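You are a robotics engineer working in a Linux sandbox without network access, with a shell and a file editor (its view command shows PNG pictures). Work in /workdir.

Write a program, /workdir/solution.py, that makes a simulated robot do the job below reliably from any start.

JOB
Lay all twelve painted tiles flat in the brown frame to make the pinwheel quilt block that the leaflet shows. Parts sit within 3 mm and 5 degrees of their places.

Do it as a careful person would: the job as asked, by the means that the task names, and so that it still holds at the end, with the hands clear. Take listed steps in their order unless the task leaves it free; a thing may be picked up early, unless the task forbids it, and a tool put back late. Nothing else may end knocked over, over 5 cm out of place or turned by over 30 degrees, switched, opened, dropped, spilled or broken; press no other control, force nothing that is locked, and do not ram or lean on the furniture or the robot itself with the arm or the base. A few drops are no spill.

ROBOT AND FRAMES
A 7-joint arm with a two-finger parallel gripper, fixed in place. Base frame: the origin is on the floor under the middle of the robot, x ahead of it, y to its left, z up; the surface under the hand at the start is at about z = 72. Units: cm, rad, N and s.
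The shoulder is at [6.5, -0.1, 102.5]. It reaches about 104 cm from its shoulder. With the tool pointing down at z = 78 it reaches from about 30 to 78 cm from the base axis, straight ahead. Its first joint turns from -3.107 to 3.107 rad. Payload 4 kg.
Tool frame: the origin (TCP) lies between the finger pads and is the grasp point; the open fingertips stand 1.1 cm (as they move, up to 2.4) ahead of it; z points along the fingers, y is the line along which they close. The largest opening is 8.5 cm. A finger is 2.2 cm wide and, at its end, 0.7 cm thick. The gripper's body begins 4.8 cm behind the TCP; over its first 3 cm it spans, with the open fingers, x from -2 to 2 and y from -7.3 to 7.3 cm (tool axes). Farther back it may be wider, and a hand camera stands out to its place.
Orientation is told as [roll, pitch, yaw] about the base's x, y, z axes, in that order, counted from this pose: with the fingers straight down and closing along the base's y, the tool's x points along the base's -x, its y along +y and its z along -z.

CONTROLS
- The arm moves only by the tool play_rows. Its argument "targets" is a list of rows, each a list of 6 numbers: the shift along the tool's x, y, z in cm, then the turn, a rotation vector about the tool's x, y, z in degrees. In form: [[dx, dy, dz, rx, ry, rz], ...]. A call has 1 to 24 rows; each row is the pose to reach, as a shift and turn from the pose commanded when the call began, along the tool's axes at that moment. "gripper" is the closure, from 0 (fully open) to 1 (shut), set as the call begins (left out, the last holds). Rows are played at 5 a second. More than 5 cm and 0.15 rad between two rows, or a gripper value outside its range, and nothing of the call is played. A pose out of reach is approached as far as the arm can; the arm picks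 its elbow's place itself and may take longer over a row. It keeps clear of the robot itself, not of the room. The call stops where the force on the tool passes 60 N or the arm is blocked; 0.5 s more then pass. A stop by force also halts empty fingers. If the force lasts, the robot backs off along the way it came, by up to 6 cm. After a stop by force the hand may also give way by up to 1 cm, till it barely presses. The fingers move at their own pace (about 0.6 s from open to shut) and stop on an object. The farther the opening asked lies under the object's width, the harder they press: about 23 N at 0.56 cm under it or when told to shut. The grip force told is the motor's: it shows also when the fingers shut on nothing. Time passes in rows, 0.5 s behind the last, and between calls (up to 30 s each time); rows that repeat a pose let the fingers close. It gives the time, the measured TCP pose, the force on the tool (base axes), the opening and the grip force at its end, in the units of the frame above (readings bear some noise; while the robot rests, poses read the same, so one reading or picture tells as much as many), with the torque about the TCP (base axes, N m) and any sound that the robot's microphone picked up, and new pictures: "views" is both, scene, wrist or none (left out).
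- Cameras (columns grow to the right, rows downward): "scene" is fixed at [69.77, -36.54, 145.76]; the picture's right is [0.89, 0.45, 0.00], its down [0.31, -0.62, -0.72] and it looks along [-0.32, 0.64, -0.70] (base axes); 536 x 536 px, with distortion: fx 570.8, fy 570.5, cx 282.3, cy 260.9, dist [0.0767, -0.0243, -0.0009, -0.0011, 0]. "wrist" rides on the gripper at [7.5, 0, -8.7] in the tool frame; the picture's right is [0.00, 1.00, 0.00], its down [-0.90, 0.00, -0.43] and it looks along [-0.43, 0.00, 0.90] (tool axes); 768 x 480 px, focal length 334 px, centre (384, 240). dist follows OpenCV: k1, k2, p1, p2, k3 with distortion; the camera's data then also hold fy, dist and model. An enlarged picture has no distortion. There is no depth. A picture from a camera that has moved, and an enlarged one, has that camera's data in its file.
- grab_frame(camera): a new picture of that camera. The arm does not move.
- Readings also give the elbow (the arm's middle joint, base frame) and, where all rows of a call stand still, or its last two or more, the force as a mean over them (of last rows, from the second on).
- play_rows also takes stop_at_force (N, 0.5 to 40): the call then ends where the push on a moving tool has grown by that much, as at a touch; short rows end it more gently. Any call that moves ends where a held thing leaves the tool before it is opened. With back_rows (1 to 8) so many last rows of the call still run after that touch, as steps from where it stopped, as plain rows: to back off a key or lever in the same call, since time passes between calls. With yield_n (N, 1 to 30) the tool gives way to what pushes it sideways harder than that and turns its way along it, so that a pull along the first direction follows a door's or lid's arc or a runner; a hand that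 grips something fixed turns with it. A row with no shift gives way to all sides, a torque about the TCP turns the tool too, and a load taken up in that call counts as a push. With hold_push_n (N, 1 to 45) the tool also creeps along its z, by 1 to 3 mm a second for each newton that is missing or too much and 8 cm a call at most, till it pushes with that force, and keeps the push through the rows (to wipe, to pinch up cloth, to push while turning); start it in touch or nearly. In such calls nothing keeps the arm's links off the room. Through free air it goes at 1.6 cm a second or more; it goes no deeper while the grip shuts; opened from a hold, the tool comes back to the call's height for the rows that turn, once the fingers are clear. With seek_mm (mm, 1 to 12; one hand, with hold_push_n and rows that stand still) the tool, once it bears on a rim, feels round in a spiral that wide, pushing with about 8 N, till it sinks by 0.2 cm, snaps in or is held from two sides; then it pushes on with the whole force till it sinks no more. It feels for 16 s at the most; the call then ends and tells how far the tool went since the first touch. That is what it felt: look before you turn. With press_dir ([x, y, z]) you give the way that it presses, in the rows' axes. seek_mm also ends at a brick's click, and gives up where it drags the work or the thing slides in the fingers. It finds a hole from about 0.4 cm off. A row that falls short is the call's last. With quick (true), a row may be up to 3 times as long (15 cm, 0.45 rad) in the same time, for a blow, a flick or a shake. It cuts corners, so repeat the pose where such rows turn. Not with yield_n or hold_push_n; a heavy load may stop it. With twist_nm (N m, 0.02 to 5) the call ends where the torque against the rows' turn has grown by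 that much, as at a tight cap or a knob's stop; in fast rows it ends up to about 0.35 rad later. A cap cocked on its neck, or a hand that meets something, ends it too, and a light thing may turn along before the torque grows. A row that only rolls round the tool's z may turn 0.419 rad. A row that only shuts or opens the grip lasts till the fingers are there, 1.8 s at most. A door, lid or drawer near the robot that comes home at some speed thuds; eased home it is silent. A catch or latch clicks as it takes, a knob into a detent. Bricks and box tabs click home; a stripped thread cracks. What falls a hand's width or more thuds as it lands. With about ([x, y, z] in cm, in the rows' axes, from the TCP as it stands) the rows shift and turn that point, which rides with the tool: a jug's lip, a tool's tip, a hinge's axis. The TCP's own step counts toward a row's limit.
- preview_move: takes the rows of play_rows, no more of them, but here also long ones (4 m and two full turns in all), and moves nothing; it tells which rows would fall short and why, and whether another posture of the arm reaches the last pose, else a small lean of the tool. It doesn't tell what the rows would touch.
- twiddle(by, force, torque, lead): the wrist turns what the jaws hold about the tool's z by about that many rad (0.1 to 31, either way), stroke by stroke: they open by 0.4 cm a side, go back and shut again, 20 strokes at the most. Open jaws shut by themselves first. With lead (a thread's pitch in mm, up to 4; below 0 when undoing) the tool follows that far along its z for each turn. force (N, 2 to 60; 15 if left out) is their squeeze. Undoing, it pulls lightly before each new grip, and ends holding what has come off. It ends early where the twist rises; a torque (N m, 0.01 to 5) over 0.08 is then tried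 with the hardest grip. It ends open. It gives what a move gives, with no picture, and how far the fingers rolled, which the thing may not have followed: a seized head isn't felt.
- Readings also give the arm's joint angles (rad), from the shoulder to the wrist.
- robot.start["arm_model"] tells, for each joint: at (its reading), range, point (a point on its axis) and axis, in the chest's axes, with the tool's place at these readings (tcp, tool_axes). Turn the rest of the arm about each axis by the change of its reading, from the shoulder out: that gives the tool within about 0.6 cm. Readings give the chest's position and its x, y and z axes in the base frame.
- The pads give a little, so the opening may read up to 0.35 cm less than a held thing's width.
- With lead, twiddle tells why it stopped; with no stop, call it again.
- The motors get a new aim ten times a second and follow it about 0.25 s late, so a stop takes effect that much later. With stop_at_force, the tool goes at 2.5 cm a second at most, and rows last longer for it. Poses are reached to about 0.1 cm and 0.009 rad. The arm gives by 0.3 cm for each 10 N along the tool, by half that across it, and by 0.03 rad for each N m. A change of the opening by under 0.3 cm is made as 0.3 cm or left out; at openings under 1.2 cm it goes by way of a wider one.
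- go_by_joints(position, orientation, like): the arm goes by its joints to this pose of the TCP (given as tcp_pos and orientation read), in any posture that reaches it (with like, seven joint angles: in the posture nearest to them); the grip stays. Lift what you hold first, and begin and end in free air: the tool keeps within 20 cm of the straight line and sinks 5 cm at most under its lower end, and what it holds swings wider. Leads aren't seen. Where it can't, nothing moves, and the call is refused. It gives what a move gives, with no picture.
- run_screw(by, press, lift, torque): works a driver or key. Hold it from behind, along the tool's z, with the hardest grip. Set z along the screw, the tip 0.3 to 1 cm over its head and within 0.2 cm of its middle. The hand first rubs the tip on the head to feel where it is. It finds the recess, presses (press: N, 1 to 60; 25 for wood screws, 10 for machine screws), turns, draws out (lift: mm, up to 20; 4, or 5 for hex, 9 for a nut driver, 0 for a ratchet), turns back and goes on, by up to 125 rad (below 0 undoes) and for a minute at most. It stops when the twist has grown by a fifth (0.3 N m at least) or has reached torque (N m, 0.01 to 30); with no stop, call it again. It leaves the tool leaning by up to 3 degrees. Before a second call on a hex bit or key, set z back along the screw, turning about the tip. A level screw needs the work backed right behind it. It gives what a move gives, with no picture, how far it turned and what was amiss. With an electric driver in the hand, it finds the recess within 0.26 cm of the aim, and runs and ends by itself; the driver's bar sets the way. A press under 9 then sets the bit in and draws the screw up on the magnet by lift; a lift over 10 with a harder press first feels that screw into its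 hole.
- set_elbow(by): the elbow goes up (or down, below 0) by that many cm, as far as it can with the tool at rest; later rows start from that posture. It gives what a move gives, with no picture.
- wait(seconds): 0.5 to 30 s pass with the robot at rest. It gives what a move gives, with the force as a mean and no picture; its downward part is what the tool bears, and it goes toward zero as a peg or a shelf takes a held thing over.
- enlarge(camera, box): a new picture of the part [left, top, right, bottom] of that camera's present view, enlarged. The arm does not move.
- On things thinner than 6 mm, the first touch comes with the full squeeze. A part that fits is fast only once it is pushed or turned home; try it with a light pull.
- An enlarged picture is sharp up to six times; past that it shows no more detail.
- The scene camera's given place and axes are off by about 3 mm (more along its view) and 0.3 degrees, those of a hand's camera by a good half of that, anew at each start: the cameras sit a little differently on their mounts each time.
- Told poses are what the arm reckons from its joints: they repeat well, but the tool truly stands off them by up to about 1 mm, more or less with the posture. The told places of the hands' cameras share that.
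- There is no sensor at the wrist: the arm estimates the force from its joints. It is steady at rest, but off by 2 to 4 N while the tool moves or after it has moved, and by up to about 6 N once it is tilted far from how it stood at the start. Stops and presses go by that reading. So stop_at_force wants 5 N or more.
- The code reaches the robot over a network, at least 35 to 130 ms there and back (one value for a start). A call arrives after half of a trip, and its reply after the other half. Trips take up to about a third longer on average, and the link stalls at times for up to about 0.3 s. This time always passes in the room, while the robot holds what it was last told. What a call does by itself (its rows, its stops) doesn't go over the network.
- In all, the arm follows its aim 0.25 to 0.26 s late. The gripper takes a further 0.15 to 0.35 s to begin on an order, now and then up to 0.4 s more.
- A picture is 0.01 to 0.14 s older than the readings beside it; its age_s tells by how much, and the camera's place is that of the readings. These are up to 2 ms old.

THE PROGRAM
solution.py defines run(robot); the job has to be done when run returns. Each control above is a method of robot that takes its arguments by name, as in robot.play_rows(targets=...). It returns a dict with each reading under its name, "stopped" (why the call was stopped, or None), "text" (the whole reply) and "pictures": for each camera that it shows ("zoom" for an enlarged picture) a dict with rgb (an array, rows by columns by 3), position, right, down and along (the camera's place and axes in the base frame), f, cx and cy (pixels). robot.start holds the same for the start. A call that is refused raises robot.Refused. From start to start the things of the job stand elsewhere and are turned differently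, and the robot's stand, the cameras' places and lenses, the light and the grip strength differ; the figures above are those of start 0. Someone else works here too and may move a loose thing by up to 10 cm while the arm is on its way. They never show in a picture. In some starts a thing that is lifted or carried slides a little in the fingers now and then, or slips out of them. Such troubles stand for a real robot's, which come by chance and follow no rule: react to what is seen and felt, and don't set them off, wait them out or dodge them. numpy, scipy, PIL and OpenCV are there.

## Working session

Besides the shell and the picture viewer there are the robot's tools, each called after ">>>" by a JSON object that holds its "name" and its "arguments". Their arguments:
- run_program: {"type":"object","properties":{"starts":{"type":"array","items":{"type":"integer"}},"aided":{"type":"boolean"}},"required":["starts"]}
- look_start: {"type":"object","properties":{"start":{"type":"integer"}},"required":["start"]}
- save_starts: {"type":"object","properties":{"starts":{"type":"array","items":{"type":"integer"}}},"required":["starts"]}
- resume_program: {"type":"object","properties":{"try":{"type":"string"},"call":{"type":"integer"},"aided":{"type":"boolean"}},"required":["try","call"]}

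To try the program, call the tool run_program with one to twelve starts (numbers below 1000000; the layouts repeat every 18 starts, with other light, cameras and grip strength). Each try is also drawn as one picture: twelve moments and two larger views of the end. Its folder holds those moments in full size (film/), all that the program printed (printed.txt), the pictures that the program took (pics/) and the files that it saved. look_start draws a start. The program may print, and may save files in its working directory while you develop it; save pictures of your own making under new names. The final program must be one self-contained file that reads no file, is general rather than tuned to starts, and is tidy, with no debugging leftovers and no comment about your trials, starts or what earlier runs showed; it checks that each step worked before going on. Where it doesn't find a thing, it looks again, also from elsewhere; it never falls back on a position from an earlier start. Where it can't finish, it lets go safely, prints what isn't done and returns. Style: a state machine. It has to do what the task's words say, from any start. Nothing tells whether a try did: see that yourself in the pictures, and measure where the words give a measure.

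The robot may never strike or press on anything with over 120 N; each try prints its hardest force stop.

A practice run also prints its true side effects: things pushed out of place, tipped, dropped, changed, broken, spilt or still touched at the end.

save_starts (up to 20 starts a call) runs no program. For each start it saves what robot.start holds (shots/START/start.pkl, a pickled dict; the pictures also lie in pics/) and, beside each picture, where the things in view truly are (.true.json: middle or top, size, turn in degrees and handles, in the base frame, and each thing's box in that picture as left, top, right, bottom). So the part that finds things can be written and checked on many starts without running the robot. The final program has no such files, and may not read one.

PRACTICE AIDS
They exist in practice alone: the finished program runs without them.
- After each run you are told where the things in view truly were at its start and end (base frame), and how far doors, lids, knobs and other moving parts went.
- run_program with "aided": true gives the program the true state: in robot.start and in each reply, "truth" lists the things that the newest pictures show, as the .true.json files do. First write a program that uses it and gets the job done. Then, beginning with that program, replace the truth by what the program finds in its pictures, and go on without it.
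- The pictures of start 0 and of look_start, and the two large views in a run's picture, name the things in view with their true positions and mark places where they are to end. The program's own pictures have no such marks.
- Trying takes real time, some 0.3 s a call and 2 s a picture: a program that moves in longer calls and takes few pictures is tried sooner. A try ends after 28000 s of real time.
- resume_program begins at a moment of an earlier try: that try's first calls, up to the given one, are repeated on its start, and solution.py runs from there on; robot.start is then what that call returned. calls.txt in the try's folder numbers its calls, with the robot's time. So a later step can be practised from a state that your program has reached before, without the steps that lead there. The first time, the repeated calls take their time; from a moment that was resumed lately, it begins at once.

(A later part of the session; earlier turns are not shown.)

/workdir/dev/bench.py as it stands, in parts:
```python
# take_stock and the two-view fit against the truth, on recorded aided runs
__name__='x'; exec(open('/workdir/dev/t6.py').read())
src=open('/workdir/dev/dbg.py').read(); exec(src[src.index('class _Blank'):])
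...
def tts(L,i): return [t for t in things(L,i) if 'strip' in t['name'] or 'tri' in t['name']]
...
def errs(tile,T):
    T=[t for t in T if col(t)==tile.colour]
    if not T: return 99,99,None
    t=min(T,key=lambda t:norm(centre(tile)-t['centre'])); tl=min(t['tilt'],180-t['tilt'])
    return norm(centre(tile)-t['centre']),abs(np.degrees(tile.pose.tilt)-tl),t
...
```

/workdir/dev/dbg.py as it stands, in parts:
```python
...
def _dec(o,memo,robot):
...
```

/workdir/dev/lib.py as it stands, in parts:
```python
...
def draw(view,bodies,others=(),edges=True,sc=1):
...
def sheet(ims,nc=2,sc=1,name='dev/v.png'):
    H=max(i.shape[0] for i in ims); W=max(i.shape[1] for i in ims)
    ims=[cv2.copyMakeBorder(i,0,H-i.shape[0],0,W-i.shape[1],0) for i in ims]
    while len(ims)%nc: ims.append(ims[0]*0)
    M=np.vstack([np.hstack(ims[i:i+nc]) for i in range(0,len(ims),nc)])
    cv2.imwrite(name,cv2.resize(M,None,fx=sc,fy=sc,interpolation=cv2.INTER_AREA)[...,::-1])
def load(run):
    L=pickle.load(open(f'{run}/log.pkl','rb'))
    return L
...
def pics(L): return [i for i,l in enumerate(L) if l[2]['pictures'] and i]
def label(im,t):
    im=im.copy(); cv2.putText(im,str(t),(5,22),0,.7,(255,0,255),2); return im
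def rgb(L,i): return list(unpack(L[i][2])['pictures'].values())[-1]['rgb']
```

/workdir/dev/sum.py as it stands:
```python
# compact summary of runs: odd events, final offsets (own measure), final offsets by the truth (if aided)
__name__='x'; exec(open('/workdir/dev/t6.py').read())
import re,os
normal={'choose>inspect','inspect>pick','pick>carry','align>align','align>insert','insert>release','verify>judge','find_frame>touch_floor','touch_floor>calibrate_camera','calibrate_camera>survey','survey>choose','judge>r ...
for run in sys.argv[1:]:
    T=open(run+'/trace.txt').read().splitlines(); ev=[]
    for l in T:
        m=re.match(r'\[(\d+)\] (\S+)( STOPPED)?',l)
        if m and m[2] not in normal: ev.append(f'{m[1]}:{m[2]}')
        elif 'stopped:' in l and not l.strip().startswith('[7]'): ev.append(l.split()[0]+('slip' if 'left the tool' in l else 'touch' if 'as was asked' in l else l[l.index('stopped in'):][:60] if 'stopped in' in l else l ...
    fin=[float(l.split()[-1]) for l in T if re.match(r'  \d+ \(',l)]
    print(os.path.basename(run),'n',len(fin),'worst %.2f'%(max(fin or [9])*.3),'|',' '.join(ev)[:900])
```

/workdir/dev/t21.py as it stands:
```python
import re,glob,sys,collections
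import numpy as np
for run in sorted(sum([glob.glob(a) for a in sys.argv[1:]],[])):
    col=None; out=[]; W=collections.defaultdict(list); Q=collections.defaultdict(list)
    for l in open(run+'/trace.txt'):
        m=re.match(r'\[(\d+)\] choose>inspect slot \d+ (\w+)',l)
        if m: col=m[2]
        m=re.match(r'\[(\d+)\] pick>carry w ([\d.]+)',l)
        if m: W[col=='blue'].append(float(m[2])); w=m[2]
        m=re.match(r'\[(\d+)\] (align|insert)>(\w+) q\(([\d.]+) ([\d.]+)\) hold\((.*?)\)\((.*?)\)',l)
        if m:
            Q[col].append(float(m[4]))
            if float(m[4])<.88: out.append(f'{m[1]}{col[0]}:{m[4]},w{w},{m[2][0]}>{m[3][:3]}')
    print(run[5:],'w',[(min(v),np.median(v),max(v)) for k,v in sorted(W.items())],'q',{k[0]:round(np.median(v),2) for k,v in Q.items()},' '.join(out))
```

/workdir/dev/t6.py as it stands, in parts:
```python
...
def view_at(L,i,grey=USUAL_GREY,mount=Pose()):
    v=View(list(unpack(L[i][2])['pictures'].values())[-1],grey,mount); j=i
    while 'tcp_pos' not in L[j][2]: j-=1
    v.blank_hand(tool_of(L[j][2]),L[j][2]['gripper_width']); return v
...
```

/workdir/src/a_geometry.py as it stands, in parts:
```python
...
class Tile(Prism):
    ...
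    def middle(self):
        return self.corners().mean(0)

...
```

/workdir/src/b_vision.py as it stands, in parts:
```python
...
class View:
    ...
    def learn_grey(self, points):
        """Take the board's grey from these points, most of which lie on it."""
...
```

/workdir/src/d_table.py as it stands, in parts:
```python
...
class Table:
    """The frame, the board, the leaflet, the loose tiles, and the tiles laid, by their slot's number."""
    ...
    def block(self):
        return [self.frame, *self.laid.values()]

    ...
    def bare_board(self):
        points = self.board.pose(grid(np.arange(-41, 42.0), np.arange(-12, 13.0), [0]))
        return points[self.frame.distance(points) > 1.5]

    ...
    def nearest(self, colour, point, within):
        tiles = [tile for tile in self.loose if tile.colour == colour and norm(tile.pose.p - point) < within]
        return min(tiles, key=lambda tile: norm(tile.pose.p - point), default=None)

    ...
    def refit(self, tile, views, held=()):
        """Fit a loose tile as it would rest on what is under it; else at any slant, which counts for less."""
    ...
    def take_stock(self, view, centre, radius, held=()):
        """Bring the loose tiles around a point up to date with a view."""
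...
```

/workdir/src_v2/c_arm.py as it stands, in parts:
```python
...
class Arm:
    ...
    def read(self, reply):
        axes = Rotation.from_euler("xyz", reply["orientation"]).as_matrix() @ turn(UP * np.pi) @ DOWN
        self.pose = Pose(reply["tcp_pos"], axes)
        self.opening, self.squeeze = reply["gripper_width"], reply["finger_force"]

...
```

>>> {"name": "run_program", "arguments": {"starts": [6,2,10,11,12,14,15,16,17,0], "aided": true}}

```text
start 6: the program ran to its end; ended at 537 s after 325 calls; force stops 0; side effects: none; picture: runs/018_start6/film.png
truly, at the start (base frame, cm): border strip middle [37.4, 38.2, 73.3], turned -86.0 degrees; red triangle tile middle [58.4, 18.7, 73.3], turned 12.0 degrees; cream triangle tile middle [36.8, -18.7, 73.3], turned -69.0 degrees; border strip middle [47.0, -36.7, 73.3], turned -2.0 degrees; yellow triangle tile middle [55.4, -27.5, 73.3], turned 5.0 degrees; cream triangle tile middle [31.3, 27.0, 73.1], turned 90.0 degrees; border strip middle [48.9, -46.3, 73.1], turned -3.0 degrees; red triangle tile middle [53.5, -17.6, 73.3], turned -180.0 degrees; cream triangle tile middle [33.6, -0.1, 73.5], turned -78.0 degrees; border strip middle [46.9, 24.9, 73.3], turned 95.0 degrees; yellow triangle tile middle [56.5, 31.6, 73.3], turned 160.0 degrees; cream triangle tile middle [41.6, -29.8, 73.3], turned -150.0 degrees; block frame middle [49.5, -1.5, 73.3], turned -90.0 degrees; quilt project board middle [47.5, -1.5, 72.3], turned -90.0 degrees; quilt block leaflet middle [76.0, -3.9, 85.3], turned -89.0 degrees
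truly, at the end (base frame, cm): border strip middle [56.8, -2.8, 74.1], turned 90.0 degrees; red triangle tile middle [52.4, -4.6, 74.1], turned 0.0 degrees; cream triangle tile middle [52.5, -4.6, 74.1], turned -179.0 degrees; border strip middle [42.2, -0.3, 74.1], turned -90.0 degrees; yellow triangle tile middle [52.6, 1.4, 74.1], turned 90.0 degrees; cream triangle tile middle [46.4, 1.5, 74.1], turned -1.0 degrees; border strip middle [48.3, -8.8, 74.1], turned 180.0 degrees; red triangle tile middle [46.6, 1.6, 74.1], turned 180.0 degrees; cream triangle tile middle [46.5, -4.6, 74.1], turned 90.0 degrees; border strip middle [50.8, 5.7, 74.1], turned 180.0 degrees; yellow triangle tile middle [46.4, -4.5, 74.1], turned -90.0 degrees; cream triangle tile middle [52.5, 1.6, 74.1], turned -90.0 degrees; block frame middle [49.5, -1.5, 73.3], turned -90.0 degrees; quilt project board middle [47.5, -1.5, 72.3], turned -90.0 degrees; quilt block leaflet middle [76.0, -3.9, 85.3], turned -89.0 degrees
cpu 162 {'play_rows': 760, 'grab_frame': 121}
All twelve tiles lie in their places.

start 2: the program ran to its end; ended at 511 s after 320 calls; force stops 0; side effects: none; picture: runs/018_start2/film.png
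truly, at the start (base frame, cm): border strip middle [12.2, 59.9, 73.3], turned 46.0 degrees; red triangle tile middle [31.5, 53.1, 73.3], turned 91.0 degrees; cream triangle tile middle [48.8, 25.1, 73.3], turned 127.0 degrees; border strip middle [67.2, 13.9, 73.3], turned 56.0 degrees; yellow triangle tile middle [62.1, 23.3, 73.3], turned 50.0 degrees; cream triangle tile middle [8.9, 46.0, 73.6], turned 17.0 degrees; border strip middle [65.1, 0.1, 73.2], turned 72.0 degrees; red triangle tile middle [56.0, 30.4, 73.3], turned 150.0 degrees; cream triangle tile middle [29.7, 24.3, 73.4], turned -35.0 degrees; border strip middle [6.3, 67.9, 73.2], turned 137.0 degrees; yellow triangle tile middle [15.0, 53.2, 73.3], turned 130.0 degrees; cream triangle tile middle [44.8, 6.4, 73.0], turned 161.0 degrees; block frame middle [39.6, 37.5, 73.3], turned -45.0 degrees; quilt project board middle [38.2, 36.1, 72.3], turned -45.0 degrees
truly, at the end (base frame, cm): border strip middle [33.6, 33.2, 74.1], turned 135.0 degrees; red triangle tile middle [35.3, 37.6, 74.1], turned -135.0 degrees; cream triangle tile middle [35.2, 37.4, 74.1], turned 46.0 degrees; border strip middle [35.3, 43.5, 74.1], turned 45.0 degrees; yellow triangle tile middle [39.7, 41.8, 74.1], turned 135.0 degrees; cream triangle tile middle [43.9, 37.6, 74.1], turned -135.0 degrees; border strip middle [45.6, 41.7, 74.1], turned -45.0 degrees; red triangle tile middle [43.9, 37.4, 74.1], turned 45.0 degrees; cream triangle tile middle [39.7, 33.2, 74.1], turned 135.0 degrees; border strip middle [43.8, 31.5, 74.1], turned 45.0 degrees; yellow triangle tile middle [39.4, 33.3, 74.1], turned -45.0 degrees; cream triangle tile middle [39.5, 41.8, 74.1], turned -46.0 degrees; block frame middle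 [39.6, 37.5, 73.3], turned -45.0 degrees; quilt project board middle [38.2, 36.1, 72.3], turned -45.0 degrees; quilt block leaflet middle [56.5, 55.5, 85.3], turned -47.0 degrees
cpu 112 {'play_rows': 693, 'grab_frame': 130}
All twelve tiles lie in their places.

start 10: the program ran to its end; ended at 485 s after 314 calls; force stops 0; side effects: none; picture: runs/018_start10/film.png
truly, at the start (base frame, cm): border strip middle [12.2, 67.0, 73.3], turned 46.0 degrees; red triangle tile middle [30.1, 66.1, 73.3], turned 131.0 degrees; cream triangle tile middle [33.7, 25.1, 73.1], turned -139.0 degrees; border strip middle [62.7, 17.9, 73.3], turned 43.0 degrees; yellow triangle tile middle [62.1, 30.4, 73.3], turned 50.0 degrees; cream triangle tile middle [15.4, 57.0, 73.3], turned -125.0 degrees; border strip middle [68.1, 9.6, 73.2], turned 74.0 degrees; red triangle tile middle [56.3, 36.8, 73.3], turned -15.0 degrees; cream triangle tile middle [22.0, 40.4, 73.3], turned -121.0 degrees; border strip middle [6.6, 69.9, 73.3], turned 58.0 degrees; yellow triangle tile middle [24.9, 74.7, 73.3], turned 157.0 degrees; cream triangle tile middle [52.3, 20.1, 73.3], turned -32.0 degrees; quilt project board middle [38.2, 43.1, 72.3], turned -45.0 degrees; block frame middle [39.6, 44.6, 73.3], turned -45.0 degrees
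truly, at the end (base frame, cm): border strip middle [45.6, 48.8, 74.1], turned 135.0 degrees; red triangle tile middle [43.9, 44.5, 74.1], turned 45.0 degrees; cream triangle tile middle [39.7, 40.3, 74.1], turned 135.0 degrees; border strip middle [33.6, 40.3, 74.1], turned 135.0 degrees; yellow triangle tile middle [39.7, 48.8, 74.1], turned 135.0 degrees; cream triangle tile middle [39.5, 48.9, 74.1], turned -45.0 degrees; border strip middle [35.4, 50.6, 74.1], turned 45.0 degrees; red triangle tile middle [35.3, 44.7, 74.1], turned -135.0 degrees; cream triangle tile middle [35.2, 44.5, 74.1], turned 45.0 degrees; border strip middle [43.8, 38.5, 74.1], turned 45.0 degrees; yellow triangle tile middle [39.4, 40.3, 74.1], turned -45.0 degrees; cream triangle tile middle [43.9, 44.6, 74.1], turned -135.0 degrees; block frame middle [39.6, 44.6, 73.3], turned -45.0 degrees; quilt project board middle [38.2, 43.1, 72.3], turned -45.0 degrees; quilt block leaflet middle [55.4, 67.4, 85.3], turned -44.0 degrees
cpu 85 {'play_rows': 764, 'grab_frame': 120}
All twelve tiles lie in their places.

start 11: the program ran to its end; ended at 664 s after 432 calls; force stops 0; side effects: none; picture: runs/018_start11/film.png
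truly, at the start (base frame, cm): border strip middle [46.0, 33.7, 73.3], turned 1.0 degrees; red triangle tile middle [56.1, 14.7, 73.3], turned -80.0 degrees; cream triangle tile middle [46.6, -17.6, 73.3], turned 160.0 degrees; border strip middle [47.0, -36.7, 73.3], turned -2.0 degrees; yellow triangle tile middle [53.6, -29.9, 73.3], turned -61.0 degrees; cream triangle tile middle [58.1, 40.7, 73.3], turned -85.0 degrees; border strip middle [40.6, -43.1, 73.3], turned -166.0 degrees; red triangle tile middle [57.9, -42.9, 73.3], turned 92.0 degrees; cream triangle tile middle [33.2, 10.4, 73.4], turned -16.0 degrees; border strip middle [40.7, 39.4, 73.3], turned -4.0 degrees; yellow triangle tile middle [37.6, 24.1, 73.3], turned 174.0 degrees; cream triangle tile middle [32.5, -31.5, 73.3], turned -156.0 degrees; quilt project board middle [47.5, -1.5, 72.3], turned -90.0 degrees; block frame middle [49.5, -1.5, 73.3], turned -90.0 degrees
truly, at the end (base frame, cm): border strip middle [48.3, -8.8, 74.1], turned 0.0 degrees; red triangle tile middle [46.6, 1.6, 74.1], turned -180.0 degrees; cream triangle tile middle [52.6, -4.5, 74.1], turned -180.0 degrees; border strip middle [42.2, -0.2, 74.1], turned -90.0 degrees; yellow triangle tile middle [46.4, -4.4, 74.1], turned -90.0 degrees; cream triangle tile middle [52.6, 1.6, 74.1], turned -90.0 degrees; border strip middle [50.8, 5.8, 74.1], turned 0.0 degrees; red triangle tile middle [52.4, -4.6, 74.1], turned 0.0 degrees; cream triangle tile middle [46.5, -4.6, 74.1], turned 90.0 degrees; border strip middle [56.8, -2.8, 74.1], turned -90.0 degrees; yellow triangle tile middle [52.6, 1.4, 74.1], turned 90.0 degrees; cream triangle tile middle [46.4, 1.5, 74.1], turned 0.0 degrees; block frame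 middle [49.5, -1.5, 73.3], turned -90.0 degrees; quilt project board middle [47.5, -1.5, 72.3], turned -90.0 degrees; quilt block leaflet middle [77.1, 4.3, 85.3], turned -92.0 degrees
cpu 115 {'play_rows': 1009, 'grab_frame': 162}
All twelve tiles lie in their places.

start 12: the program ran to its end; ended at 529 s after 349 calls; force stops 0; side effects: none; picture: runs/018_start12/film.png
truly, at the start (base frame, cm): border strip middle [9.3, 55.8, 73.3], turned -131.0 degrees; red triangle tile middle [35.7, 61.4, 73.3], turned 53.0 degrees; cream triangle tile middle [25.7, 34.6, 73.3], turned -173.0 degrees; border strip middle [66.3, 14.4, 73.3], turned 43.0 degrees; yellow triangle tile middle [65.6, 26.8, 73.3], turned 50.0 degrees; cream triangle tile middle [19.0, 53.4, 73.3], turned -125.0 degrees; border strip middle [73.2, 7.3, 73.2], turned 161.0 degrees; red triangle tile middle [56.9, 31.0, 73.3], turned 46.0 degrees; cream triangle tile middle [12.8, 44.6, 73.0], turned 149.0 degrees; border strip middle [13.8, 69.7, 73.3], turned 44.0 degrees; yellow triangle tile middle [30.3, 71.2, 73.3], turned 79.0 degrees; cream triangle tile middle [40.8, 16.6, 72.6], turned -180.0 degrees
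truly, at the end (base frame, cm): border strip middle [49.2, 45.3, 74.1], turned -45.0 degrees; red triangle tile middle [47.5, 41.0, 74.1], turned 44.0 degrees; cream triangle tile middle [47.4, 41.1, 74.1], turned -135.0 degrees; border strip middle [38.9, 47.0, 74.1], turned 45.0 degrees; yellow triangle tile middle [43.2, 45.3, 74.1], turned 135.0 degrees; cream triangle tile middle [43.0, 45.3, 74.1], turned -45.0 degrees; border strip middle [37.1, 36.8, 74.1], turned -45.0 degrees; red triangle tile middle [38.9, 41.1, 74.1], turned -135.0 degrees; cream triangle tile middle [38.8, 40.9, 74.1], turned 44.0 degrees; border strip middle [47.4, 35.0, 74.1], turned 45.0 degrees; yellow triangle tile middle [43.0, 36.7, 74.1], turned -45.0 degrees; cream triangle tile middle [43.2, 36.9, 74.1], turned 134.0 degrees; block frame middle [43.1, 41.0, 73.3], turned -45.0 degrees; quilt project board middle [41.7, 39.6, 72.3], turned -45.0 degrees; quilt block leaflet middle [65.4, 55.4, 85.3], turned -50.0 degrees
cpu 97 {'play_rows': 738, 'grab_frame': 143}
All twelve tiles lie in their places.

start 14: the program ran to its end; ended at 485 s after 318 calls; force stops 0; side effects: none; picture: runs/018_start14/film.png
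truly, at the start (base frame, cm): border strip middle [8.7, 63.4, 73.3], turned 46.0 degrees; red triangle tile middle [29.3, 57.2, 73.3], turned -35.0 degrees; cream triangle tile middle [25.0, 28.5, 73.3], turned -163.0 degrees; border strip middle [59.2, 14.4, 73.3], turned 43.0 degrees; yellow triangle tile middle [58.6, 26.8, 73.3], turned 50.0 degrees; cream triangle tile middle [11.9, 53.4, 73.3], turned -125.0 degrees; border strip middle [68.3, 9.3, 73.2], turned -49.0 degrees; red triangle tile middle [52.8, 35.8, 73.3], turned 120.0 degrees; cream triangle tile middle [19.5, 46.6, 73.3], turned -152.0 degrees; border strip middle [1.5, 67.3, 73.3], turned 48.0 degrees; yellow triangle tile middle [20.9, 74.6, 73.3], turned 53.0 degrees; cream triangle tile middle [50.6, 18.9, 73.3], turned 11.0 degrees; block frame middle [36.1, 41.0, 73.3], turned -45.0 degrees; quilt project board middle [34.6, 39.6, 72.3], turned -45.0 degrees; quilt block leaflet middle [53.1, 60.7, 85.3], turned -42.0 degrees
truly, at the end (base frame, cm): border strip middle [30.0, 36.8, 74.1], turned 135.0 degrees; red triangle tile middle [31.8, 41.2, 74.1], turned -135.0 degrees; cream triangle tile middle [36.0, 45.4, 74.1], turned -45.0 degrees; border strip middle [31.8, 47.1, 74.1], turned 45.0 degrees; yellow triangle tile middle [36.2, 45.3, 74.1], turned 135.0 degrees; cream triangle tile middle [31.8, 41.0, 74.1], turned 45.0 degrees; border strip middle [42.1, 45.3, 74.1], turned 135.0 degrees; red triangle tile middle [40.3, 40.9, 74.1], turned 45.0 degrees; cream triangle tile middle [40.3, 41.1, 74.1], turned -135.0 degrees; border strip middle [40.3, 35.0, 74.1], turned 45.0 degrees; yellow triangle tile middle [35.9, 36.7, 74.1], turned -45.0 degrees; cream triangle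 tile middle [36.1, 36.8, 74.1], turned 136.0 degrees; block frame middle [36.1, 41.0, 73.3], turned -45.0 degrees; quilt project board middle [34.6, 39.6, 72.3], turned -45.0 degrees; quilt block leaflet middle [53.1, 60.7, 85.3], turned -42.0 degrees
cpu 87 {'play_rows': 661, 'grab_frame': 128}
All twelve tiles lie in their places.

start 15: the program ran to its end; ended at 450 s after 299 calls; force stops 0; side effects: none; picture: runs/018_start15/film.png
truly, at the start (base frame, cm): border strip middle [59.1, 44.9, 73.3], turned 90.0 degrees; red triangle tile middle [56.1, 19.7, 73.3], turned -80.0 degrees; cream triangle tile middle [46.5, -14.0, 73.3], turned 166.0 degrees; border strip middle [55.7, -35.9, 73.3], turned 26.0 degrees; yellow triangle tile middle [48.4, -25.0, 73.3], turned 123.0 degrees; cream triangle tile middle [33.2, 30.0, 73.4], turned 2.0 degrees; border strip middle [39.7, -39.4, 73.3], turned 146.0 degrees; red triangle tile middle [55.8, -13.9, 73.3], turned -60.0 degrees; cream triangle tile middle [33.2, 19.4, 73.3], turned 81.0 degrees; border strip middle [39.5, 38.6, 73.3], turned -179.0 degrees; yellow triangle tile middle [52.8, 32.4, 73.3], turned 94.0 degrees; cream triangle tile middle [32.8, -24.7, 73.3], turned 176.0 degrees; block frame middle [49.5, 3.5, 73.3], turned -90.0 degrees; quilt project board middle [47.5, 3.5, 72.3], turned -90.0 degrees; quilt block leaflet middle [75.6, 3.7, 85.3], turned -86.0 degrees
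truly, at the end (base frame, cm): border strip middle [48.4, -3.8, 74.1], turned 0.0 degrees; red triangle tile middle [46.6, 6.6, 74.1], turned -180.0 degrees; cream triangle tile middle [46.5, 0.4, 74.1], turned 90.0 degrees; border strip middle [50.8, 10.7, 74.1], turned 0.0 degrees; yellow triangle tile middle [52.7, 6.4, 74.1], turned 90.0 degrees; cream triangle tile middle [46.5, 6.5, 74.1], turned 0.0 degrees; border strip middle [42.2, 4.7, 74.1], turned -90.0 degrees; red triangle tile middle [52.4, 0.3, 74.1], turned 0.0 degrees; cream triangle tile middle [52.6, 0.5, 74.1], turned 180.0 degrees; border strip middle [56.8, 2.2, 74.1], turned -90.0 degrees; yellow triangle tile middle [46.4, 0.6, 74.1], turned -90.0 degrees; cream triangle tile middle [52.5, 6.6, 74.1], turned -90.0 degrees; block frame middle [49.5, 3.5, 73.3], turned -90.0 degrees; quilt project board middle [47.5, 3.5, 72.3], turned -90.0 degrees; quilt block leaflet middle [75.6, 3.7, 85.3], turned -86.0 degrees
cpu 85 {'play_rows': 609, 'grab_frame': 116}
All twelve tiles lie in their places.

start 16: the program ran to its end; ended at 459 s after 296 calls; force stops 0; side effects: none; picture: runs/018_start16/film.png
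truly, at the start (base frame, cm): border strip middle [20.6, 58.2, 73.3], turned 94.0 degrees; red triangle tile middle [36.5, 62.2, 73.3], turned 84.0 degrees; cream triangle tile middle [49.2, 21.7, 73.3], turned 45.0 degrees; border strip middle [66.3, 14.4, 73.3], turned 43.0 degrees; yellow triangle tile middle [65.6, 26.8, 73.3], turned 50.0 degrees; cream triangle tile middle [13.0, 47.1, 73.3], turned -168.0 degrees; border strip middle [71.1, 11.0, 73.3], turned 46.0 degrees; red triangle tile middle [55.1, 31.3, 73.3], turned 108.0 degrees; cream triangle tile middle [29.5, 50.7, 73.3], turned 15.0 degrees; border strip middle [6.0, 61.0, 73.3], turned -133.0 degrees; yellow triangle tile middle [27.7, 68.6, 73.3], turned -146.0 degrees; cream triangle tile middle [51.8, 12.5, 73.3], turned 150.0 degrees; quilt project board middle [41.7, 39.6, 72.3], turned -45.0 degrees; block frame middle [43.1, 41.0, 73.3], turned -45.0 degrees
truly, at the end (base frame, cm): border strip middle [37.1, 36.8, 74.1], turned 135.0 degrees; red triangle tile middle [38.9, 41.2, 74.1], turned -135.0 degrees; cream triangle tile middle [43.2, 36.7, 74.1], turned 135.0 degrees; border strip middle [47.4, 35.0, 74.1], turned 45.0 degrees; yellow triangle tile middle [43.3, 45.3, 74.1], turned 135.0 degrees; cream triangle tile middle [38.9, 40.9, 74.1], turned 45.0 degrees; border strip middle [38.9, 47.1, 74.1], turned 45.0 degrees; red triangle tile middle [47.4, 40.9, 74.1], turned 45.0 degrees; cream triangle tile middle [47.4, 41.1, 74.1], turned -134.0 degrees; border strip middle [49.2, 45.3, 74.1], turned -45.0 degrees; yellow triangle tile middle [43.0, 36.7, 74.1], turned -45.0 degrees; cream triangle tile middle [43.1, 45.3, 74.1], turned -44.0 degrees; block frame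 middle [43.1, 41.0, 73.3], turned -45.0 degrees; quilt project board middle [41.7, 39.6, 72.3], turned -45.0 degrees; quilt block leaflet middle [60.8, 61.2, 85.3], turned -48.0 degrees
cpu 74 {'play_rows': 674, 'grab_frame': 121}
All twelve tiles lie in their places.

start 17: the program ran to its end; ended at 427 s after 293 calls; force stops 0; side effects: none; picture: runs/018_start17/film.png
truly, at the start (base frame, cm): border strip middle [8.7, 63.4, 73.3], turned 46.0 degrees; red triangle tile middle [27.7, 55.5, 73.3], turned 2.0 degrees; cream triangle tile middle [35.2, 18.5, 73.3], turned -107.0 degrees; border strip middle [59.2, 14.4, 73.3], turned 43.0 degrees; yellow triangle tile middle [58.6, 26.8, 73.3], turned 50.0 degrees; cream triangle tile middle [14.2, 59.2, 73.3], turned 93.0 degrees; border strip middle [67.2, 11.3, 73.3], turned -118.0 degrees; red triangle tile middle [53.4, 35.9, 73.3], turned 54.0 degrees; cream triangle tile middle [16.6, 37.7, 73.3], turned -93.0 degrees; border strip middle [1.7, 71.0, 73.0], turned 41.0 degrees; yellow triangle tile middle [20.6, 72.8, 73.3], turned -60.0 degrees; cream triangle tile middle [47.3, 21.5, 73.3], turned -97.0 degrees; block frame middle [36.1, 41.0, 73.3], turned -45.0 degrees; quilt project board middle [34.6, 39.6, 72.3], turned -45.0 degrees; quilt block leaflet middle [56.2, 59.0, 85.3], turned -41.0 degrees
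truly, at the end (base frame, cm): border strip middle [42.1, 45.3, 74.1], turned 135.0 degrees; red triangle tile middle [40.2, 40.9, 74.1], turned 45.0 degrees; cream triangle tile middle [31.8, 41.0, 74.1], turned 44.0 degrees; border strip middle [30.0, 36.8, 74.1], turned 135.0 degrees; yellow triangle tile middle [36.2, 45.3, 74.1], turned 135.0 degrees; cream triangle tile middle [36.1, 36.7, 74.1], turned 135.0 degrees; border strip middle [31.8, 47.1, 74.1], turned -135.0 degrees; red triangle tile middle [31.8, 41.2, 74.1], turned -135.0 degrees; cream triangle tile middle [36.0, 45.4, 74.1], turned -45.0 degrees; border strip middle [40.3, 35.0, 74.1], turned -135.0 degrees; yellow triangle tile middle [35.9, 36.7, 74.1], turned -45.0 degrees; cream triangle tile middle [40.3, 41.1, 74.1], turned -135.0 degrees; block frame middle [36.0, 41.0, 73.3], turned -45.0 degrees; quilt project board middle [34.6, 39.6, 72.3], turned -45.0 degrees; quilt block leaflet middle [56.2, 59.0, 85.3], turned -41.0 degrees
cpu 67 {'play_rows': 668, 'grab_frame': 119}
All twelve tiles lie in their places.

start 0: the program ran to its end; ended at 450 s after 292 calls; force stops 0; side effects: none; picture: runs/018_start0/film.png
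truly, at the start (base frame, cm): border strip middle [8.7, 63.4, 73.3], turned 46.0 degrees; red triangle tile middle [29.3, 57.2, 73.3], turned -35.0 degrees; cream triangle tile middle [38.6, 11.3, 72.9], turned 158.0 degrees; border strip middle [59.2, 14.4, 73.3], turned 43.0 degrees; yellow triangle tile middle [58.6, 26.8, 73.3], turned 50.0 degrees; cream triangle tile middle [11.9, 53.4, 73.3], turned -125.0 degrees; border strip middle [59.1, 2.8, 73.3], turned -162.0 degrees; red triangle tile middle [53.7, 34.1, 73.3], turned 69.0 degrees; cream triangle tile middle [17.5, 46.1, 73.3], turned -122.0 degrees; border strip middle [1.2, 65.4, 73.3], turned 38.0 degrees; yellow triangle tile middle [19.1, 63.4, 73.3], turned 145.0 degrees; cream triangle tile middle [42.2, 24.6, 73.3], turned -136.0 degrees; block frame middle [36.1, 41.0, 73.3], turned -45.0 degrees; quilt project board middle [34.6, 39.6, 72.3], turned -45.0 degrees
truly, at the end (base frame, cm): border strip middle [30.0, 36.8, 74.1], turned 135.0 degrees; red triangle tile middle [40.3, 40.9, 74.1], turned 45.0 degrees; cream triangle tile middle [40.4, 41.0, 74.1], turned -135.0 degrees; border strip middle [31.8, 47.1, 74.1], turned 45.0 degrees; yellow triangle tile middle [35.9, 36.7, 74.1], turned -45.0 degrees; cream triangle tile middle [36.1, 36.7, 74.1], turned 135.0 degrees; border strip middle [40.3, 35.0, 74.1], turned -135.0 degrees; red triangle tile middle [31.8, 41.2, 74.1], turned -135.0 degrees; cream triangle tile middle [36.0, 45.3, 74.1], turned -44.0 degrees; border strip middle [42.1, 45.3, 74.1], turned 135.0 degrees; yellow triangle tile middle [36.2, 45.3, 74.1], turned 135.0 degrees; cream triangle tile middle [31.8, 41.0, 74.1], turned 45.0 degrees; block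 frame middle [36.1, 41.0, 73.3], turned -45.0 degrees; quilt project board middle [34.6, 39.6, 72.3], turned -45.0 degrees; quilt block leaflet middle [58.3, 57.3, 85.3], turned -39.0 degrees
cpu 81 {'play_rows': 694, 'grab_frame': 120}
All twelve tiles lie in their places.
```

```bash
cd /workdir && cp -r src src_v3 && python3 dev/sum.py runs/018_*; python3 dev/t21.py 'runs/018_*' | sed 's/np.float64//g' | sed 's/ w .* q {/ {/'; sed -n 1,45p runs/017_start1/trace.txt | cut -c1-170; ls runs/018_start0
```

```text
018_start0 n 12 worst 0.15 | 
018_start10 n 12 worst 0.17 | 192:carry>set_aside [196]touch 192:set_aside>verify
018_start11 n 12 worst 0.16 | [34]touch 33:pick>choose 36:inspect>choose [46]slip 46:carry 47:recover>verify [84]slip 81:pick 85:recover>choose [96]slip 93:pick 97:recover>choose [264]slip 264:carry 265:recover>verify 349:align>set_aside 350:set_aside>verify [369]slip 369:carry 370:recover>verify 386:carry>set_aside 386:set_aside>verify 419:judge>press 419:press>verify 426:judge>press 426:press>verify
018_start12 n 12 worst 0.11 | 95:inspect>choose [176]slip 176:carry 177:recover>verify 195:carry>set_aside [199]touch 195:set_aside>verify [279]slip 276:pick 280:recover>choose
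018_start14 n 12 worst 0.15 | 195:align>set_aside 196:set_aside>verify
018_start15 n 12 worst 0.15 | 205:inspect>choose
018_start16 n 12 worst 0.15 | 
018_start17 n 12 worst 0.14 | 
018_start2 n 12 worst 0.13 | 74:inspect>choose 81:inspect>choose 88:inspect>choose
018_start6 n 12 worst 0.13 | 29:inspect>choose 293:carry>set_aside 293:set_aside>verify
018_start0 {'b': (1.0), 'r': (0.99), 'y': (1.0), 'c': (1.0)} 
018_start10 {'b': (1.0), 'r': (1.0), 'y': (1.0), 'c': (0.99)} 
018_start11 {'b': (1.0), 'r': (1.0), 'y': (1.0), 'c': (1.0)} 349c:0.65,w4.24,a>set
018_start12 {'b': (1.0), 'r': (1.0), 'y': (1.0), 'c': (1.0)} 
018_start14 {'b': (1.0), 'r': (1.0), 'y': (1.0), 'c': (1.0)} 
018_start15 {'b': (1.0), 'r': (1.0), 'y': (1.0), 'c': (1.0)} 
018_start16 {'b': (1.0), 'r': (1.0), 'y': (1.0), 'c': (1.0)} 
018_start17 {'b': (1.0), 'r': (1.0), 'y': (1.0), 'c': (1.0)} 
018_start2 {'b': (1.0), 'r': (0.99), 'y': (1.0), 'c': (1.0)} 
018_start6 {'b': (1.0), 'r': (1.0), 'y': (1.0), 'c': (1.0)} 313c:0.85,w4.17,a>ali
[1] choose>survey 
[1] survey>verify c c y c r c r c y c b
[13] verify>judge q(1.00 1.00 1.00 1.00 1.00 0.31 0.52) laid [0, 1, 2] strays []
[17] choose>topple 
[17] topple>choose 
[20] choose>survey 
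[20] survey>verify c c r y c c r y c c b
[30] verify>judge q(0.96 1.00 1.00 1.00 1.00 0.41 0.39) laid [0, 1, 2] strays []
[34] choose>topple 
   [39] stopped: stopped in row 12: the force on the tool changed by as much as was asked; the commanded po
[34] topple>choose 
[45] choose>inspect slot 3 blue (43.1 -20.8 74.6) cost 0.06
[45] inspect>pick q0.77 err(0.05 -0.18 -0.07) dyaw -0.1 tilt 6/141 cost 0.00 rp(0 0) swing 0.9
[49] pick>choose w 3.95 f 0.1
[54] choose>inspect slot 3 blue (43.0 -20.7 74.4) cost 0.00
[54] inspect>pick q0.58 err(0.08 -0.14 -0.42) dyaw -0.1 tilt 0/140 cost 0.00 rp(0 0) swing 0.9
   [61] stopped: stopped in row 5: the held thing left the tool; the commanded pose is now the measured one
[58] pick STOPPED [ 43.09 -20.81  79.67] 1.57 0.1
[62] recover>choose c c r y c c r y c c b
[66] choose>topple 
   [71] stopped: stopped in row 10: the force on the tool changed by as much as was asked; the commanded po
[66] topple>choose 
[77] choose>inspect slot 3 blue (43.4 -21.5 74.0) cost 0.09
[77] inspect>shove room -0.01 cost 8.08
[81] shove>choose 
[87] choose>topple 
   [92] stopped: stopped in row 8: the force on the tool changed by as much as was asked; the commanded pos
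[87] topple>choose 
[98] choose>topple 
[98] topple>choose 
[101] choose>survey 
[101] survey>verify c c y r c r c y c b c
[113] verify>judge q(0.96 1.00 1.00 1.00 1.00 0.43 0.43) laid [0, 1, 2] strays []
[117] choose>topple 
[117] topple>choose 
[128] choose>inspect slot 3 blue (43.5 -18.4 74.0) cost 0.08
[128] inspect>pick q1.00 err(-0.03 -0.03 0.02) dyaw -0.3 tilt 0/0 cost 0.00 rp(0 0) swing 0.9
[132] pick>carry w 2.32 f 18.2
[137] align>align q(0.98 1.00) hold(0.02 0.02 -0.04)(0.7 0.0 -179.9) at (0.11 0.05 3.48) 0.2d t0.5 gaps(0.25 0.15 -0.03 0.02)
[139] align>insert q(1.00 0.99) hold(0.02 0.00 -0.01)(0.3 0.0 -179.9) at (0.16 0.20 1.63) 0.2d t0.2 gaps(0.30 0.30 -0.08 -0.14)
[140] insert>release q(1.00 0.99) hold(-0.01 0.01 0.04)(0.3 0.0 -179.9) at (-0.13 -0.10 0.13) 0.1d t0.2 gaps(0.01 0.00 0.21 0.17) q3 -0.7 sw 0.1
[146] verify>judge q(1.00 1.00 1.00 1.00 1.00 1.00) (0.01 0.07 0.00) -0.1d t0.1 gaps(0.14 0.17 0.07 0.00) err(-0.02 0.03 -0.01) dyaw -0.2 tilt 0/0
[150] choose>inspect slot 4 red (46.4 21.0 74.0) cost 0.06
[150] inspect>pick q1.00 err(0.04 0.04 0.01) dyaw -0.2 tilt 0/0 cost 0.00 rp(0 0) swing 0.5
[154] pick>carry w 4.17 f 16.9
calls.txt
film
film.png
log.pkl
pics
printed.txt
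snaps.pkl
solution.py
trace.txt
```

```bash
cd /workdir && grep -v "align>align\|align>insert" runs/018_start11/trace.txt | cut -c1-200 | sed -n '5,22p' ; echo ...; sed -n '/^\[77\]/,/^\[112\]/p' runs/018_start11/trace.txt | cut -c1-150; echo ...;  sed -n '/^\[399\]/,/report>/p' runs/018_start11/trace.txt | cut -c1-230; echo; sed -n '/^\[74\]/,/^\[99\]/p' runs/018_start2/trace.txt | cut -c1-150 | head -9; grep -B3 "276. pick" runs/018_start12/trace.txt | cut -c1-150
cat > dev/pics.py <<'E'
__name__='x'; exec(open('/workdir/dev/t6.py').read())
ims=[]; cache={}
for a in sys.argv[1:]:
    r,i=a.split(':'); run='runs/'+r.replace('_','_start')
    if run not in cache: cache={run:load(run)}
    L=cache[run]; i=min(k for k in pics(L) if k>=int(i)); ims.append(label(rgb(L,i)[:400],f'{r}:{i}'))
sheet(ims,2,.9)
E
python3 dev/pics.py 017_1:17 017_1:98 017_1:46 017_1:48 018_2:74 018_2:77
```

```text
[19] survey>choose b c b r y c c b b r y c
[29] choose>inspect slot 0 blue (46.0 33.7 74.0) cost 0.01
[29] inspect>pick q1.00 err(-0.00 0.03 0.02) dyaw 0.2 tilt 0/0 cost 0.00 rp(0 0) swing -0.7
   [34] stopped: stopped in row 7: the force on the tool changed by as much as was asked; the commanded pos
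[33] pick>choose w 3.92 f 0.1
[36] choose>inspect slot 0 blue (46.0 33.7 74.0) cost 0.00
[36] inspect>choose 
[38] choose>inspect slot 0 blue (40.7 39.4 74.0) cost 0.03
[38] inspect>pick q1.00 err(-0.02 0.05 -0.04) dyaw 0.0 tilt 0/0 cost 0.00 rp(-0 -0) swing -0.9
[42] pick>carry w 2.32 f 18.6
   [46] stopped: stopped in row 8: the held thing left the tool; the commanded pose is now the measured one
[46] carry STOPPED [50.65 13.19 80.07] 1.76 0.0
[47] recover>verify c c b b r y c b b r y c
[51] verify>judge q(0.92 1.00 0.49 0.37) laid [] strays []
[55] choose>inspect slot 0 blue (48.0 17.7 74.0) cost 0.03
[55] inspect>pick q1.00 err(0.00 0.04 -0.03) dyaw 0.2 tilt 0/0 cost 0.00 rp(0 -0) swing -1.4
[59] pick>carry w 2.32 f 18.3
[67] insert>release q(1.00 0.90) hold(0.04 -0.03 -0.09)(-0.5 0.0 180.0) at (-0.23 -0.22 0.06) -0.1d t0.8 gaps(0.28 0.31) q3 -0.0 sw -1.5
...
[77] choose>inspect slot 1 blue (40.6 -43.1 74.0) cost 0.03
[77] inspect>pick q0.99 err(0.05 0.03 -0.04) dyaw 0.1 tilt 0/0 cost 0.00 rp(0 0) swing -2.0
   [84] stopped: stopped in row 6: the held thing left the tool; the commanded pose is now the measured one
[81] pick STOPPED [ 40.73 -43.15  80.1 ] 1.47 0.2
[85] recover>choose c y c b r c y b b r c
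[89] choose>inspect slot 1 blue (40.4 -42.0 74.0) cost 0.00
[89] inspect>pick q0.99 err(0.00 0.04 -0.04) dyaw 0.4 tilt 0/0 cost 0.00 rp(0 -0) swing -2.0
   [96] stopped: stopped in row 6: the held thing left the tool; the commanded pose is now the measured one
[93] pick STOPPED [ 40.46 -42.07  80.09] 1.44 0.1
[97] recover>choose c c b r c y b b r y c
[101] choose>inspect slot 1 blue (40.5 -42.1 74.0) cost 0.00
[101] inspect>pick q1.00 err(0.07 0.02 -0.03) dyaw -0.2 tilt 0/0 cost 0.00 rp(0 0) swing -1.9
[105] pick>carry w 2.32 f 18.8
[110] align>align q(0.98 0.98) hold(-0.10 -0.02 0.10)(0.5 0.0 180.0) at (-0.08 0.09 3.51) 0.2d t0.4 gaps(0.22 0.16 -0.03)
[112] align>insert q(1.00 0.99) hold(-0.10 -0.01 0.09)(0.7 -0.0 -179.9) at (-0.02 0.21 1.71) 0.2d t1.0 gaps(0.35 0.10 -0.15)
...

[74] choose>inspect slot 2 blue (12.1 59.8 73.9) cost 0.24
[74] inspect>choose 
[81] choose>inspect slot 2 blue (9.0 65.4 74.4) cost 0.05
[81] inspect>choose 
[88] choose>inspect slot 2 blue (11.0 60.2 76.4) cost 0.11
[88] inspect>choose 
[95] choose>inspect slot 2 blue (12.1 59.9 73.9) cost 0.23
[95] inspect>pick q1.00 err(-0.14 -0.05 -0.10) dyaw 0.1 tilt 0/0 cost 0.20 rp(0 0) swing -0.7
[99] pick>carry w 2.32 f 31.2
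[272] choose>inspect slot 9 cream (18.5 55.5 74.0) cost 0.02
[272] inspect>pick q1.00 err(-0.06 0.07 -0.04) dyaw -0.2 tilt 0/0 cost 0.00 rp(0 0) swing -1.2
   [279] stopped: stopped in row 4: the held thing left the tool; the commanded pose is now the measured one
[276] pick STOPPED [18.59 55.54 78.43] 3.05 0.1
```

View /workdir/dev/v.png

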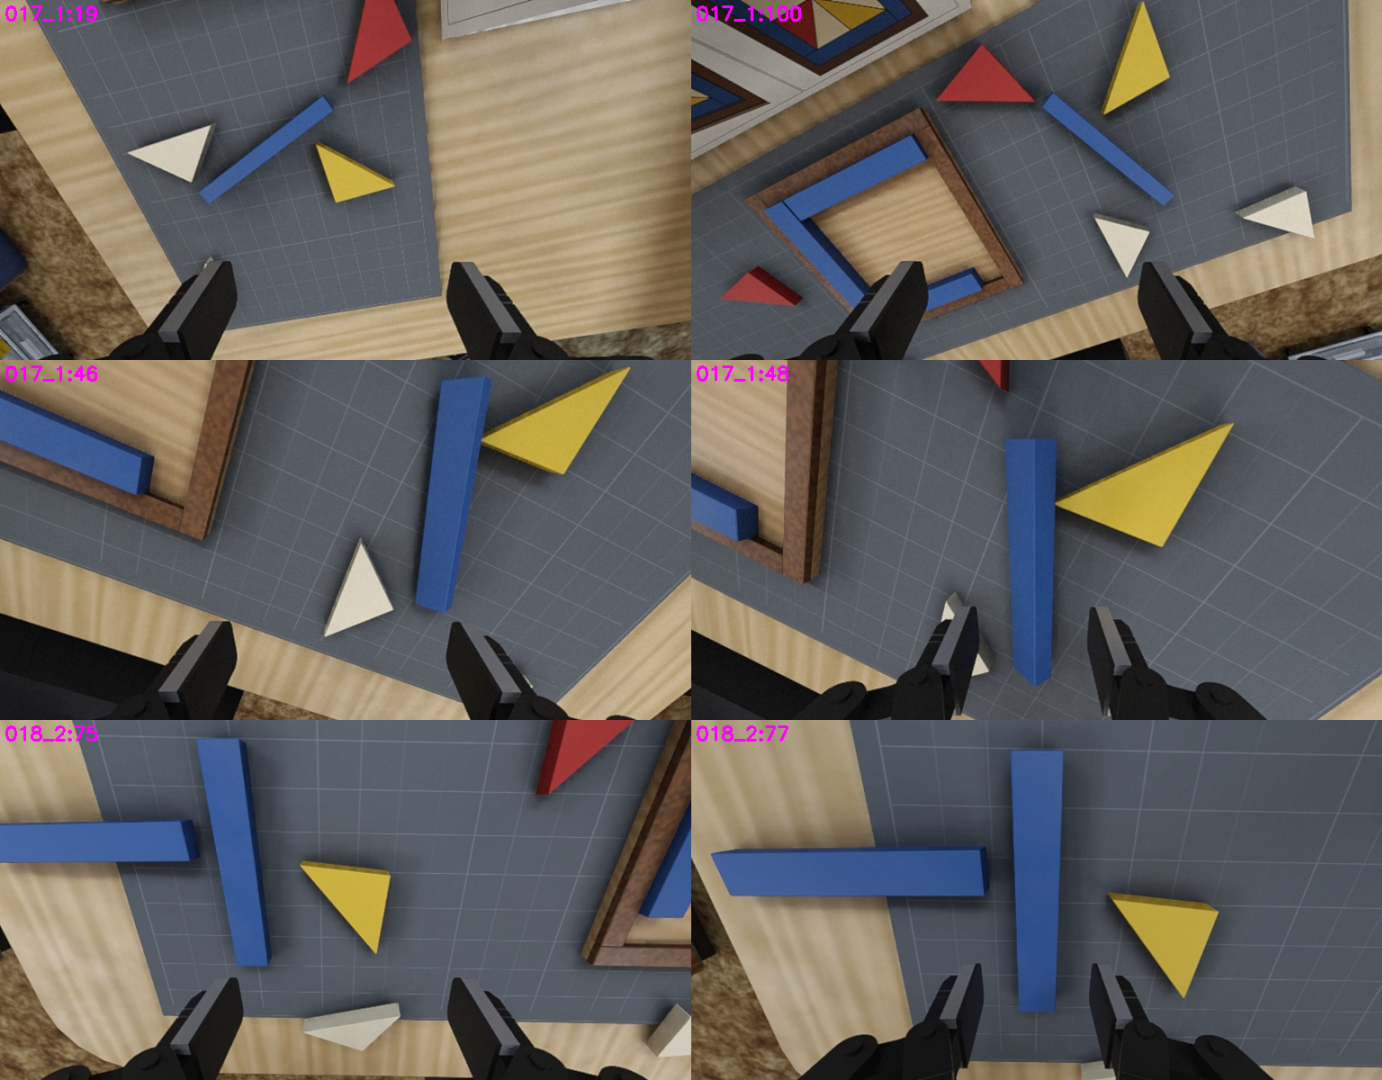

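```bash
cd /workdir && tail -32 runs/018_start11/trace.txt | head -20 | cut -c1-250; cat > dev/snap.py <<'E'
exec(open('/workdir/dev/bench.py').read())
S=pickle.load(open(sys.argv[1]+'/snaps.pkl','rb')); last=None
for c,name,enc in S:
    if int(sys.argv[2])<=c<=int(sys.argv[3]):
        j=_dec(enc,{},None); x=[(t.colour[0],*np.round(t.pose.p,1).tolist(),round(np.degrees(t.pose.tilt))) for t in j.table.loose if t.colour[0] in sys.argv[4]] if j.table else None
        if x!=last: print(c,name,x)
        last=x
E
python3 dev/snap.py runs/018_start2 10 96 b
```

```text
[382] pick>carry w 4.16 f 18.5
[386] carry>set_aside 
[386] set_aside>verify 
[393] verify>judge q(1.00 1.00 0.90 0.91 0.82 0.93 1.00 1.00 1.00 0.82 1.00 1.00 1.00) laid [0, 1, 2, 3, 4, 5, 6, 7, 8, 9, 10] strays []
[397] choose>inspect slot 11 cream (35.5 -29.3 74.0) cost 0.07
[397] inspect>pick q1.00 err(-0.02 0.02 -0.02) dyaw -0.2 tilt 0/0 cost 0.00 rp(0 0) swing 1.6
[401] pick>carry w 4.16 f 19.2
[406] align>align q(0.94 0.92) hold(-0.01 -0.01 -0.04)(-0.1 0.8 0.1) at (-0.07 -0.02 3.31) 0.3d t0.6 gaps(0.23 0.17 0.16 -0.05 0.20 0.15 0.14 0.13 0.12)
[408] align>insert q(0.98 0.98) hold(-0.00 0.02 -0.04)(-0.1 0.7 -0.0) at (0.07 -0.11 1.67) 0.4d t0.2 gaps(0.10 0.13 0.30 0.11 0.37 0.05 0.31 0.30 0.09)
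[409] insert>release q(1.00 0.98) hold(0.03 0.02 0.00)(-0.1 0.2 0.2) at (0.12 -0.11 0.61) 0.1d t0.5 gaps(0.08 0.12 0.34 0.15 0.39 0.06 0.33 0.32 0.13) q3 0.7 sw -2.2
[415] verify>judge q(1.00 1.00 0.76 0.88 0.84 0.83 1.00 1.00 0.78 0.92 1.00 0.91 1.00 1.00 1.00 1.00) (0.09 0.02 0.00) -0.0d t0.1 gaps(0.20 0.05 0.31 0.03 0.27 0.16 0.22 0.21 0.22) err(-0.00 0.02 -0.03) dyaw 0.2 tilt 0/0
[419] judge>press slot 5 (-0.07 0.12 0.20) 0.4d t3.5 gain 0.00
[419] press>verify 
[422] verify>judge q(1.00 1.00 0.77 0.87 0.83 0.84 1.00 1.00 0.72 0.98 1.00 0.94 1.00 1.00 1.00 1.00) (-0.08 0.12 0.21) 0.4d t4.2 gaps(0.21 -0.02 0.34 0.33 0.27 0.22 0.41 0.29 0.03) err(0.06 -0.02 0.18) dyaw 0.6 tilt 4/0
[426] judge>press slot 5 (-0.08 0.12 0.21) 0.4d t4.2 gain 0.00
[426] press>verify 
[429] verify>judge q(1.00 1.00 0.74 0.85 0.83 0.83 1.00 1.00 0.83 1.00 0.93 1.00 1.00 1.00 1.00) (-0.12 0.10 0.00) 0.1d t0.0 gaps(0.16 -0.03 0.30 0.29 0.32 0.19 0.37 0.30 0.07) err(0.11 -0.04 -0.03) dyaw 0.3 tilt 0/0
[433] judge>report 
All twelve tiles lie in their places.
[433] report>None 
18 survey []
28 choose [('b', 6.1, 67.9, 73.8, 4), ('b', 12.1, 59.8, 73.9, 0), ('b', 65.1, 0.1, 73.8, 7), ('b', 67.1, 14.0, 73.9, 0)]
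36 carry [('b', 6.1, 67.9, 73.8, 4), ('b', 12.1, 59.8, 73.9, 0), ('b', 67.1, 14.0, 73.9, 0)]
59 carry [('b', 6.1, 67.9, 73.8, 4), ('b', 12.1, 59.8, 73.9, 0)]
80 choose [('b', 9.0, 65.4, 74.4, 9), ('b', 12.1, 59.9, 73.9, 0)]
87 choose [('b', 11.0, 60.2, 76.4, 19), ('b', 12.1, 59.8, 73.9, 1), ('b', 6.1, 67.9, 73.8, 4)]
94 choose [('b', 12.1, 59.9, 73.9, 0), ('b', 6.1, 67.9, 73.7, 4)]
```

```bash
cd /workdir && cat > dev/t23.py <<'E'
# re-run one state offline from its snapshot, printing the fits: RUN CALL
exec(open('/workdir/dev/bench.py').read())
run,c=sys.argv[1],int(sys.argv[2]); L=load(run); S=pickle.load(open(run+'/snaps.pkl','rb'))
k=[k for k,s in enumerate(S) if s[0]==c][-1]; j=_dec(S[k][2],{},None); tb=j.table; ims=[]
_r=Table.refit
def r(s,t,views,held=()):
    p=t.pose; q=_r(s,t,views,held); print('   ',t.colour,len(views),p.p.round(1),'->',t.pose.p.round(1),'tilt',round(np.degrees(t.pose.tilt)),'q %.2f'%q,'err %.2f'%errs(t,tts(L,i))[0]); return q
Table.refit=r
_s=spot_tiles
def spot_tiles(*a):
    f=_s(*a)
    if f: print('  spot',a[2],a[3],[(round(s,2),t.pose.p.round(1)[:2].tolist()) for s,t in f])
    return f
ps=[i for i in pics(L) if c<i<=S[k+1][0]]; print(S[k][1],ps); vs=[]; pt=j.tile.middle()
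for n,i in enumerate(ps):
    v=view_at(L,i,j.grey,j.mount); v.learn_grey(tb.bare_board()); vs.append(v); print(i)
    if n==1 and S[k][1]=='inspect': tb.refit(tb.nearest(j.tile.colour,pt,3),vs)
    else: tb.take_stock(v,pt,16 if n==0 and S[k][1]=='inspect' else 20)
    ims.append(label(draw(v,tb.loose,tb.block())[:400],i))
sheet(ims,2,.9)
E
python3 dev/t23.py runs/018_start2 73
```

```text
inspect [75, 77, 80]
75
  spot blue False [(0.87, [12.1, 59.8]), (0.58, [8.6, 65.3]), (0.88, [5.6, 68.3])]
    blue 1 [12.1 59.8 73.9] -> [12.1 59.8 73.9] tilt 0 q 1.00 err 0.17
    blue 1 [ 8.6 65.3 73.9] -> [ 9.  65.4 74.4] tilt 9 q 0.67 err 3.82
    blue 1 [ 5.6 68.3 73.9] -> [ 5.5 68.5 73.8] tilt 4 q 0.91 err 0.99
  spot red False [(0.52, [30.1, 51.3])]
  spot yellow False [(0.9, [16.9, 52.8])]
    yellow 1 [16.9 52.8 73.9] -> [16.9 53.  73.9] tilt 0 q 1.00 err 0.20
  spot cream False [(0.89, [8.1, 44.3])]
  spot red True [(0.57, [29.9, 51.8])]
  spot cream True [(0.74, [8.4, 45.8])]
    cream 1 [ 8.4 45.8 74.6] -> [ 8.2 45.5 74.7] tilt 74 q 0.46 err 1.34
77
    blue 2 [12.1 59.8 73.9] -> [12.1 59.8 73.9] tilt 0 q 0.50 err 0.17
80
  spot blue False [(0.89, [11.9, 59.6]), (0.6, [7.6, 66.3]), (0.77, [10.1, 64.1])]
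    blue 1 [11.9 59.6 73.9] -> [12.1 59.9 73.9] tilt 0 q 0.50 err 0.16
    blue 1 [ 7.6 66.3 73.9] -> [ 7.3 66.9 73.9] tilt 5 q 0.79 err 1.47
    blue 1 [10.1 64.1 73.9] -> [10.  64.5 74.6] tilt 10 q 0.48 err 4.97
  spot red False [(0.9, [33.1, 51.8])]
  spot yellow False [(0.87, [16.9, 52.8])]
    yellow 1 [16.9 52.8 73.9] -> [16.9 53.  73.9] tilt 0 q 1.00 err 0.21
  spot cream False [(0.92, [8.1, 44.3]), (0.51, [35.9, 64.6])]
    cream 1 [ 8.1 44.3 73.9] -> [ 7.6 43.6 73.2] tilt 12 q 0.83 err 0.89
  spot blue True [(0.76, [11.6, 60.3]), (0.58, [9.4, 65.8]), (0.63, [9.9, 65.6])]
    blue 1 [11.6 60.3 73.7] -> [11.7 61.5 76.1] tilt 97 q 0.61 err 3.12
    blue 1 [ 9.4 65.8 73.7] -> [ 9.3 66.  74.3] tilt 80 q 0.43 err 3.69
    blue 1 [ 9.9 65.6 73.7] -> [ 9.3 66.  74.4] tilt 80 q 0.43 err 3.69
  spot red True [(0.9, [31.4, 53.1])]
  spot cream True [(0.8, [9.1, 45.6])]
    cream 1 [ 9.1 45.6 74.6] -> [ 8.8 45.7 74.6] tilt 90 q 0.50 err 1.43
```

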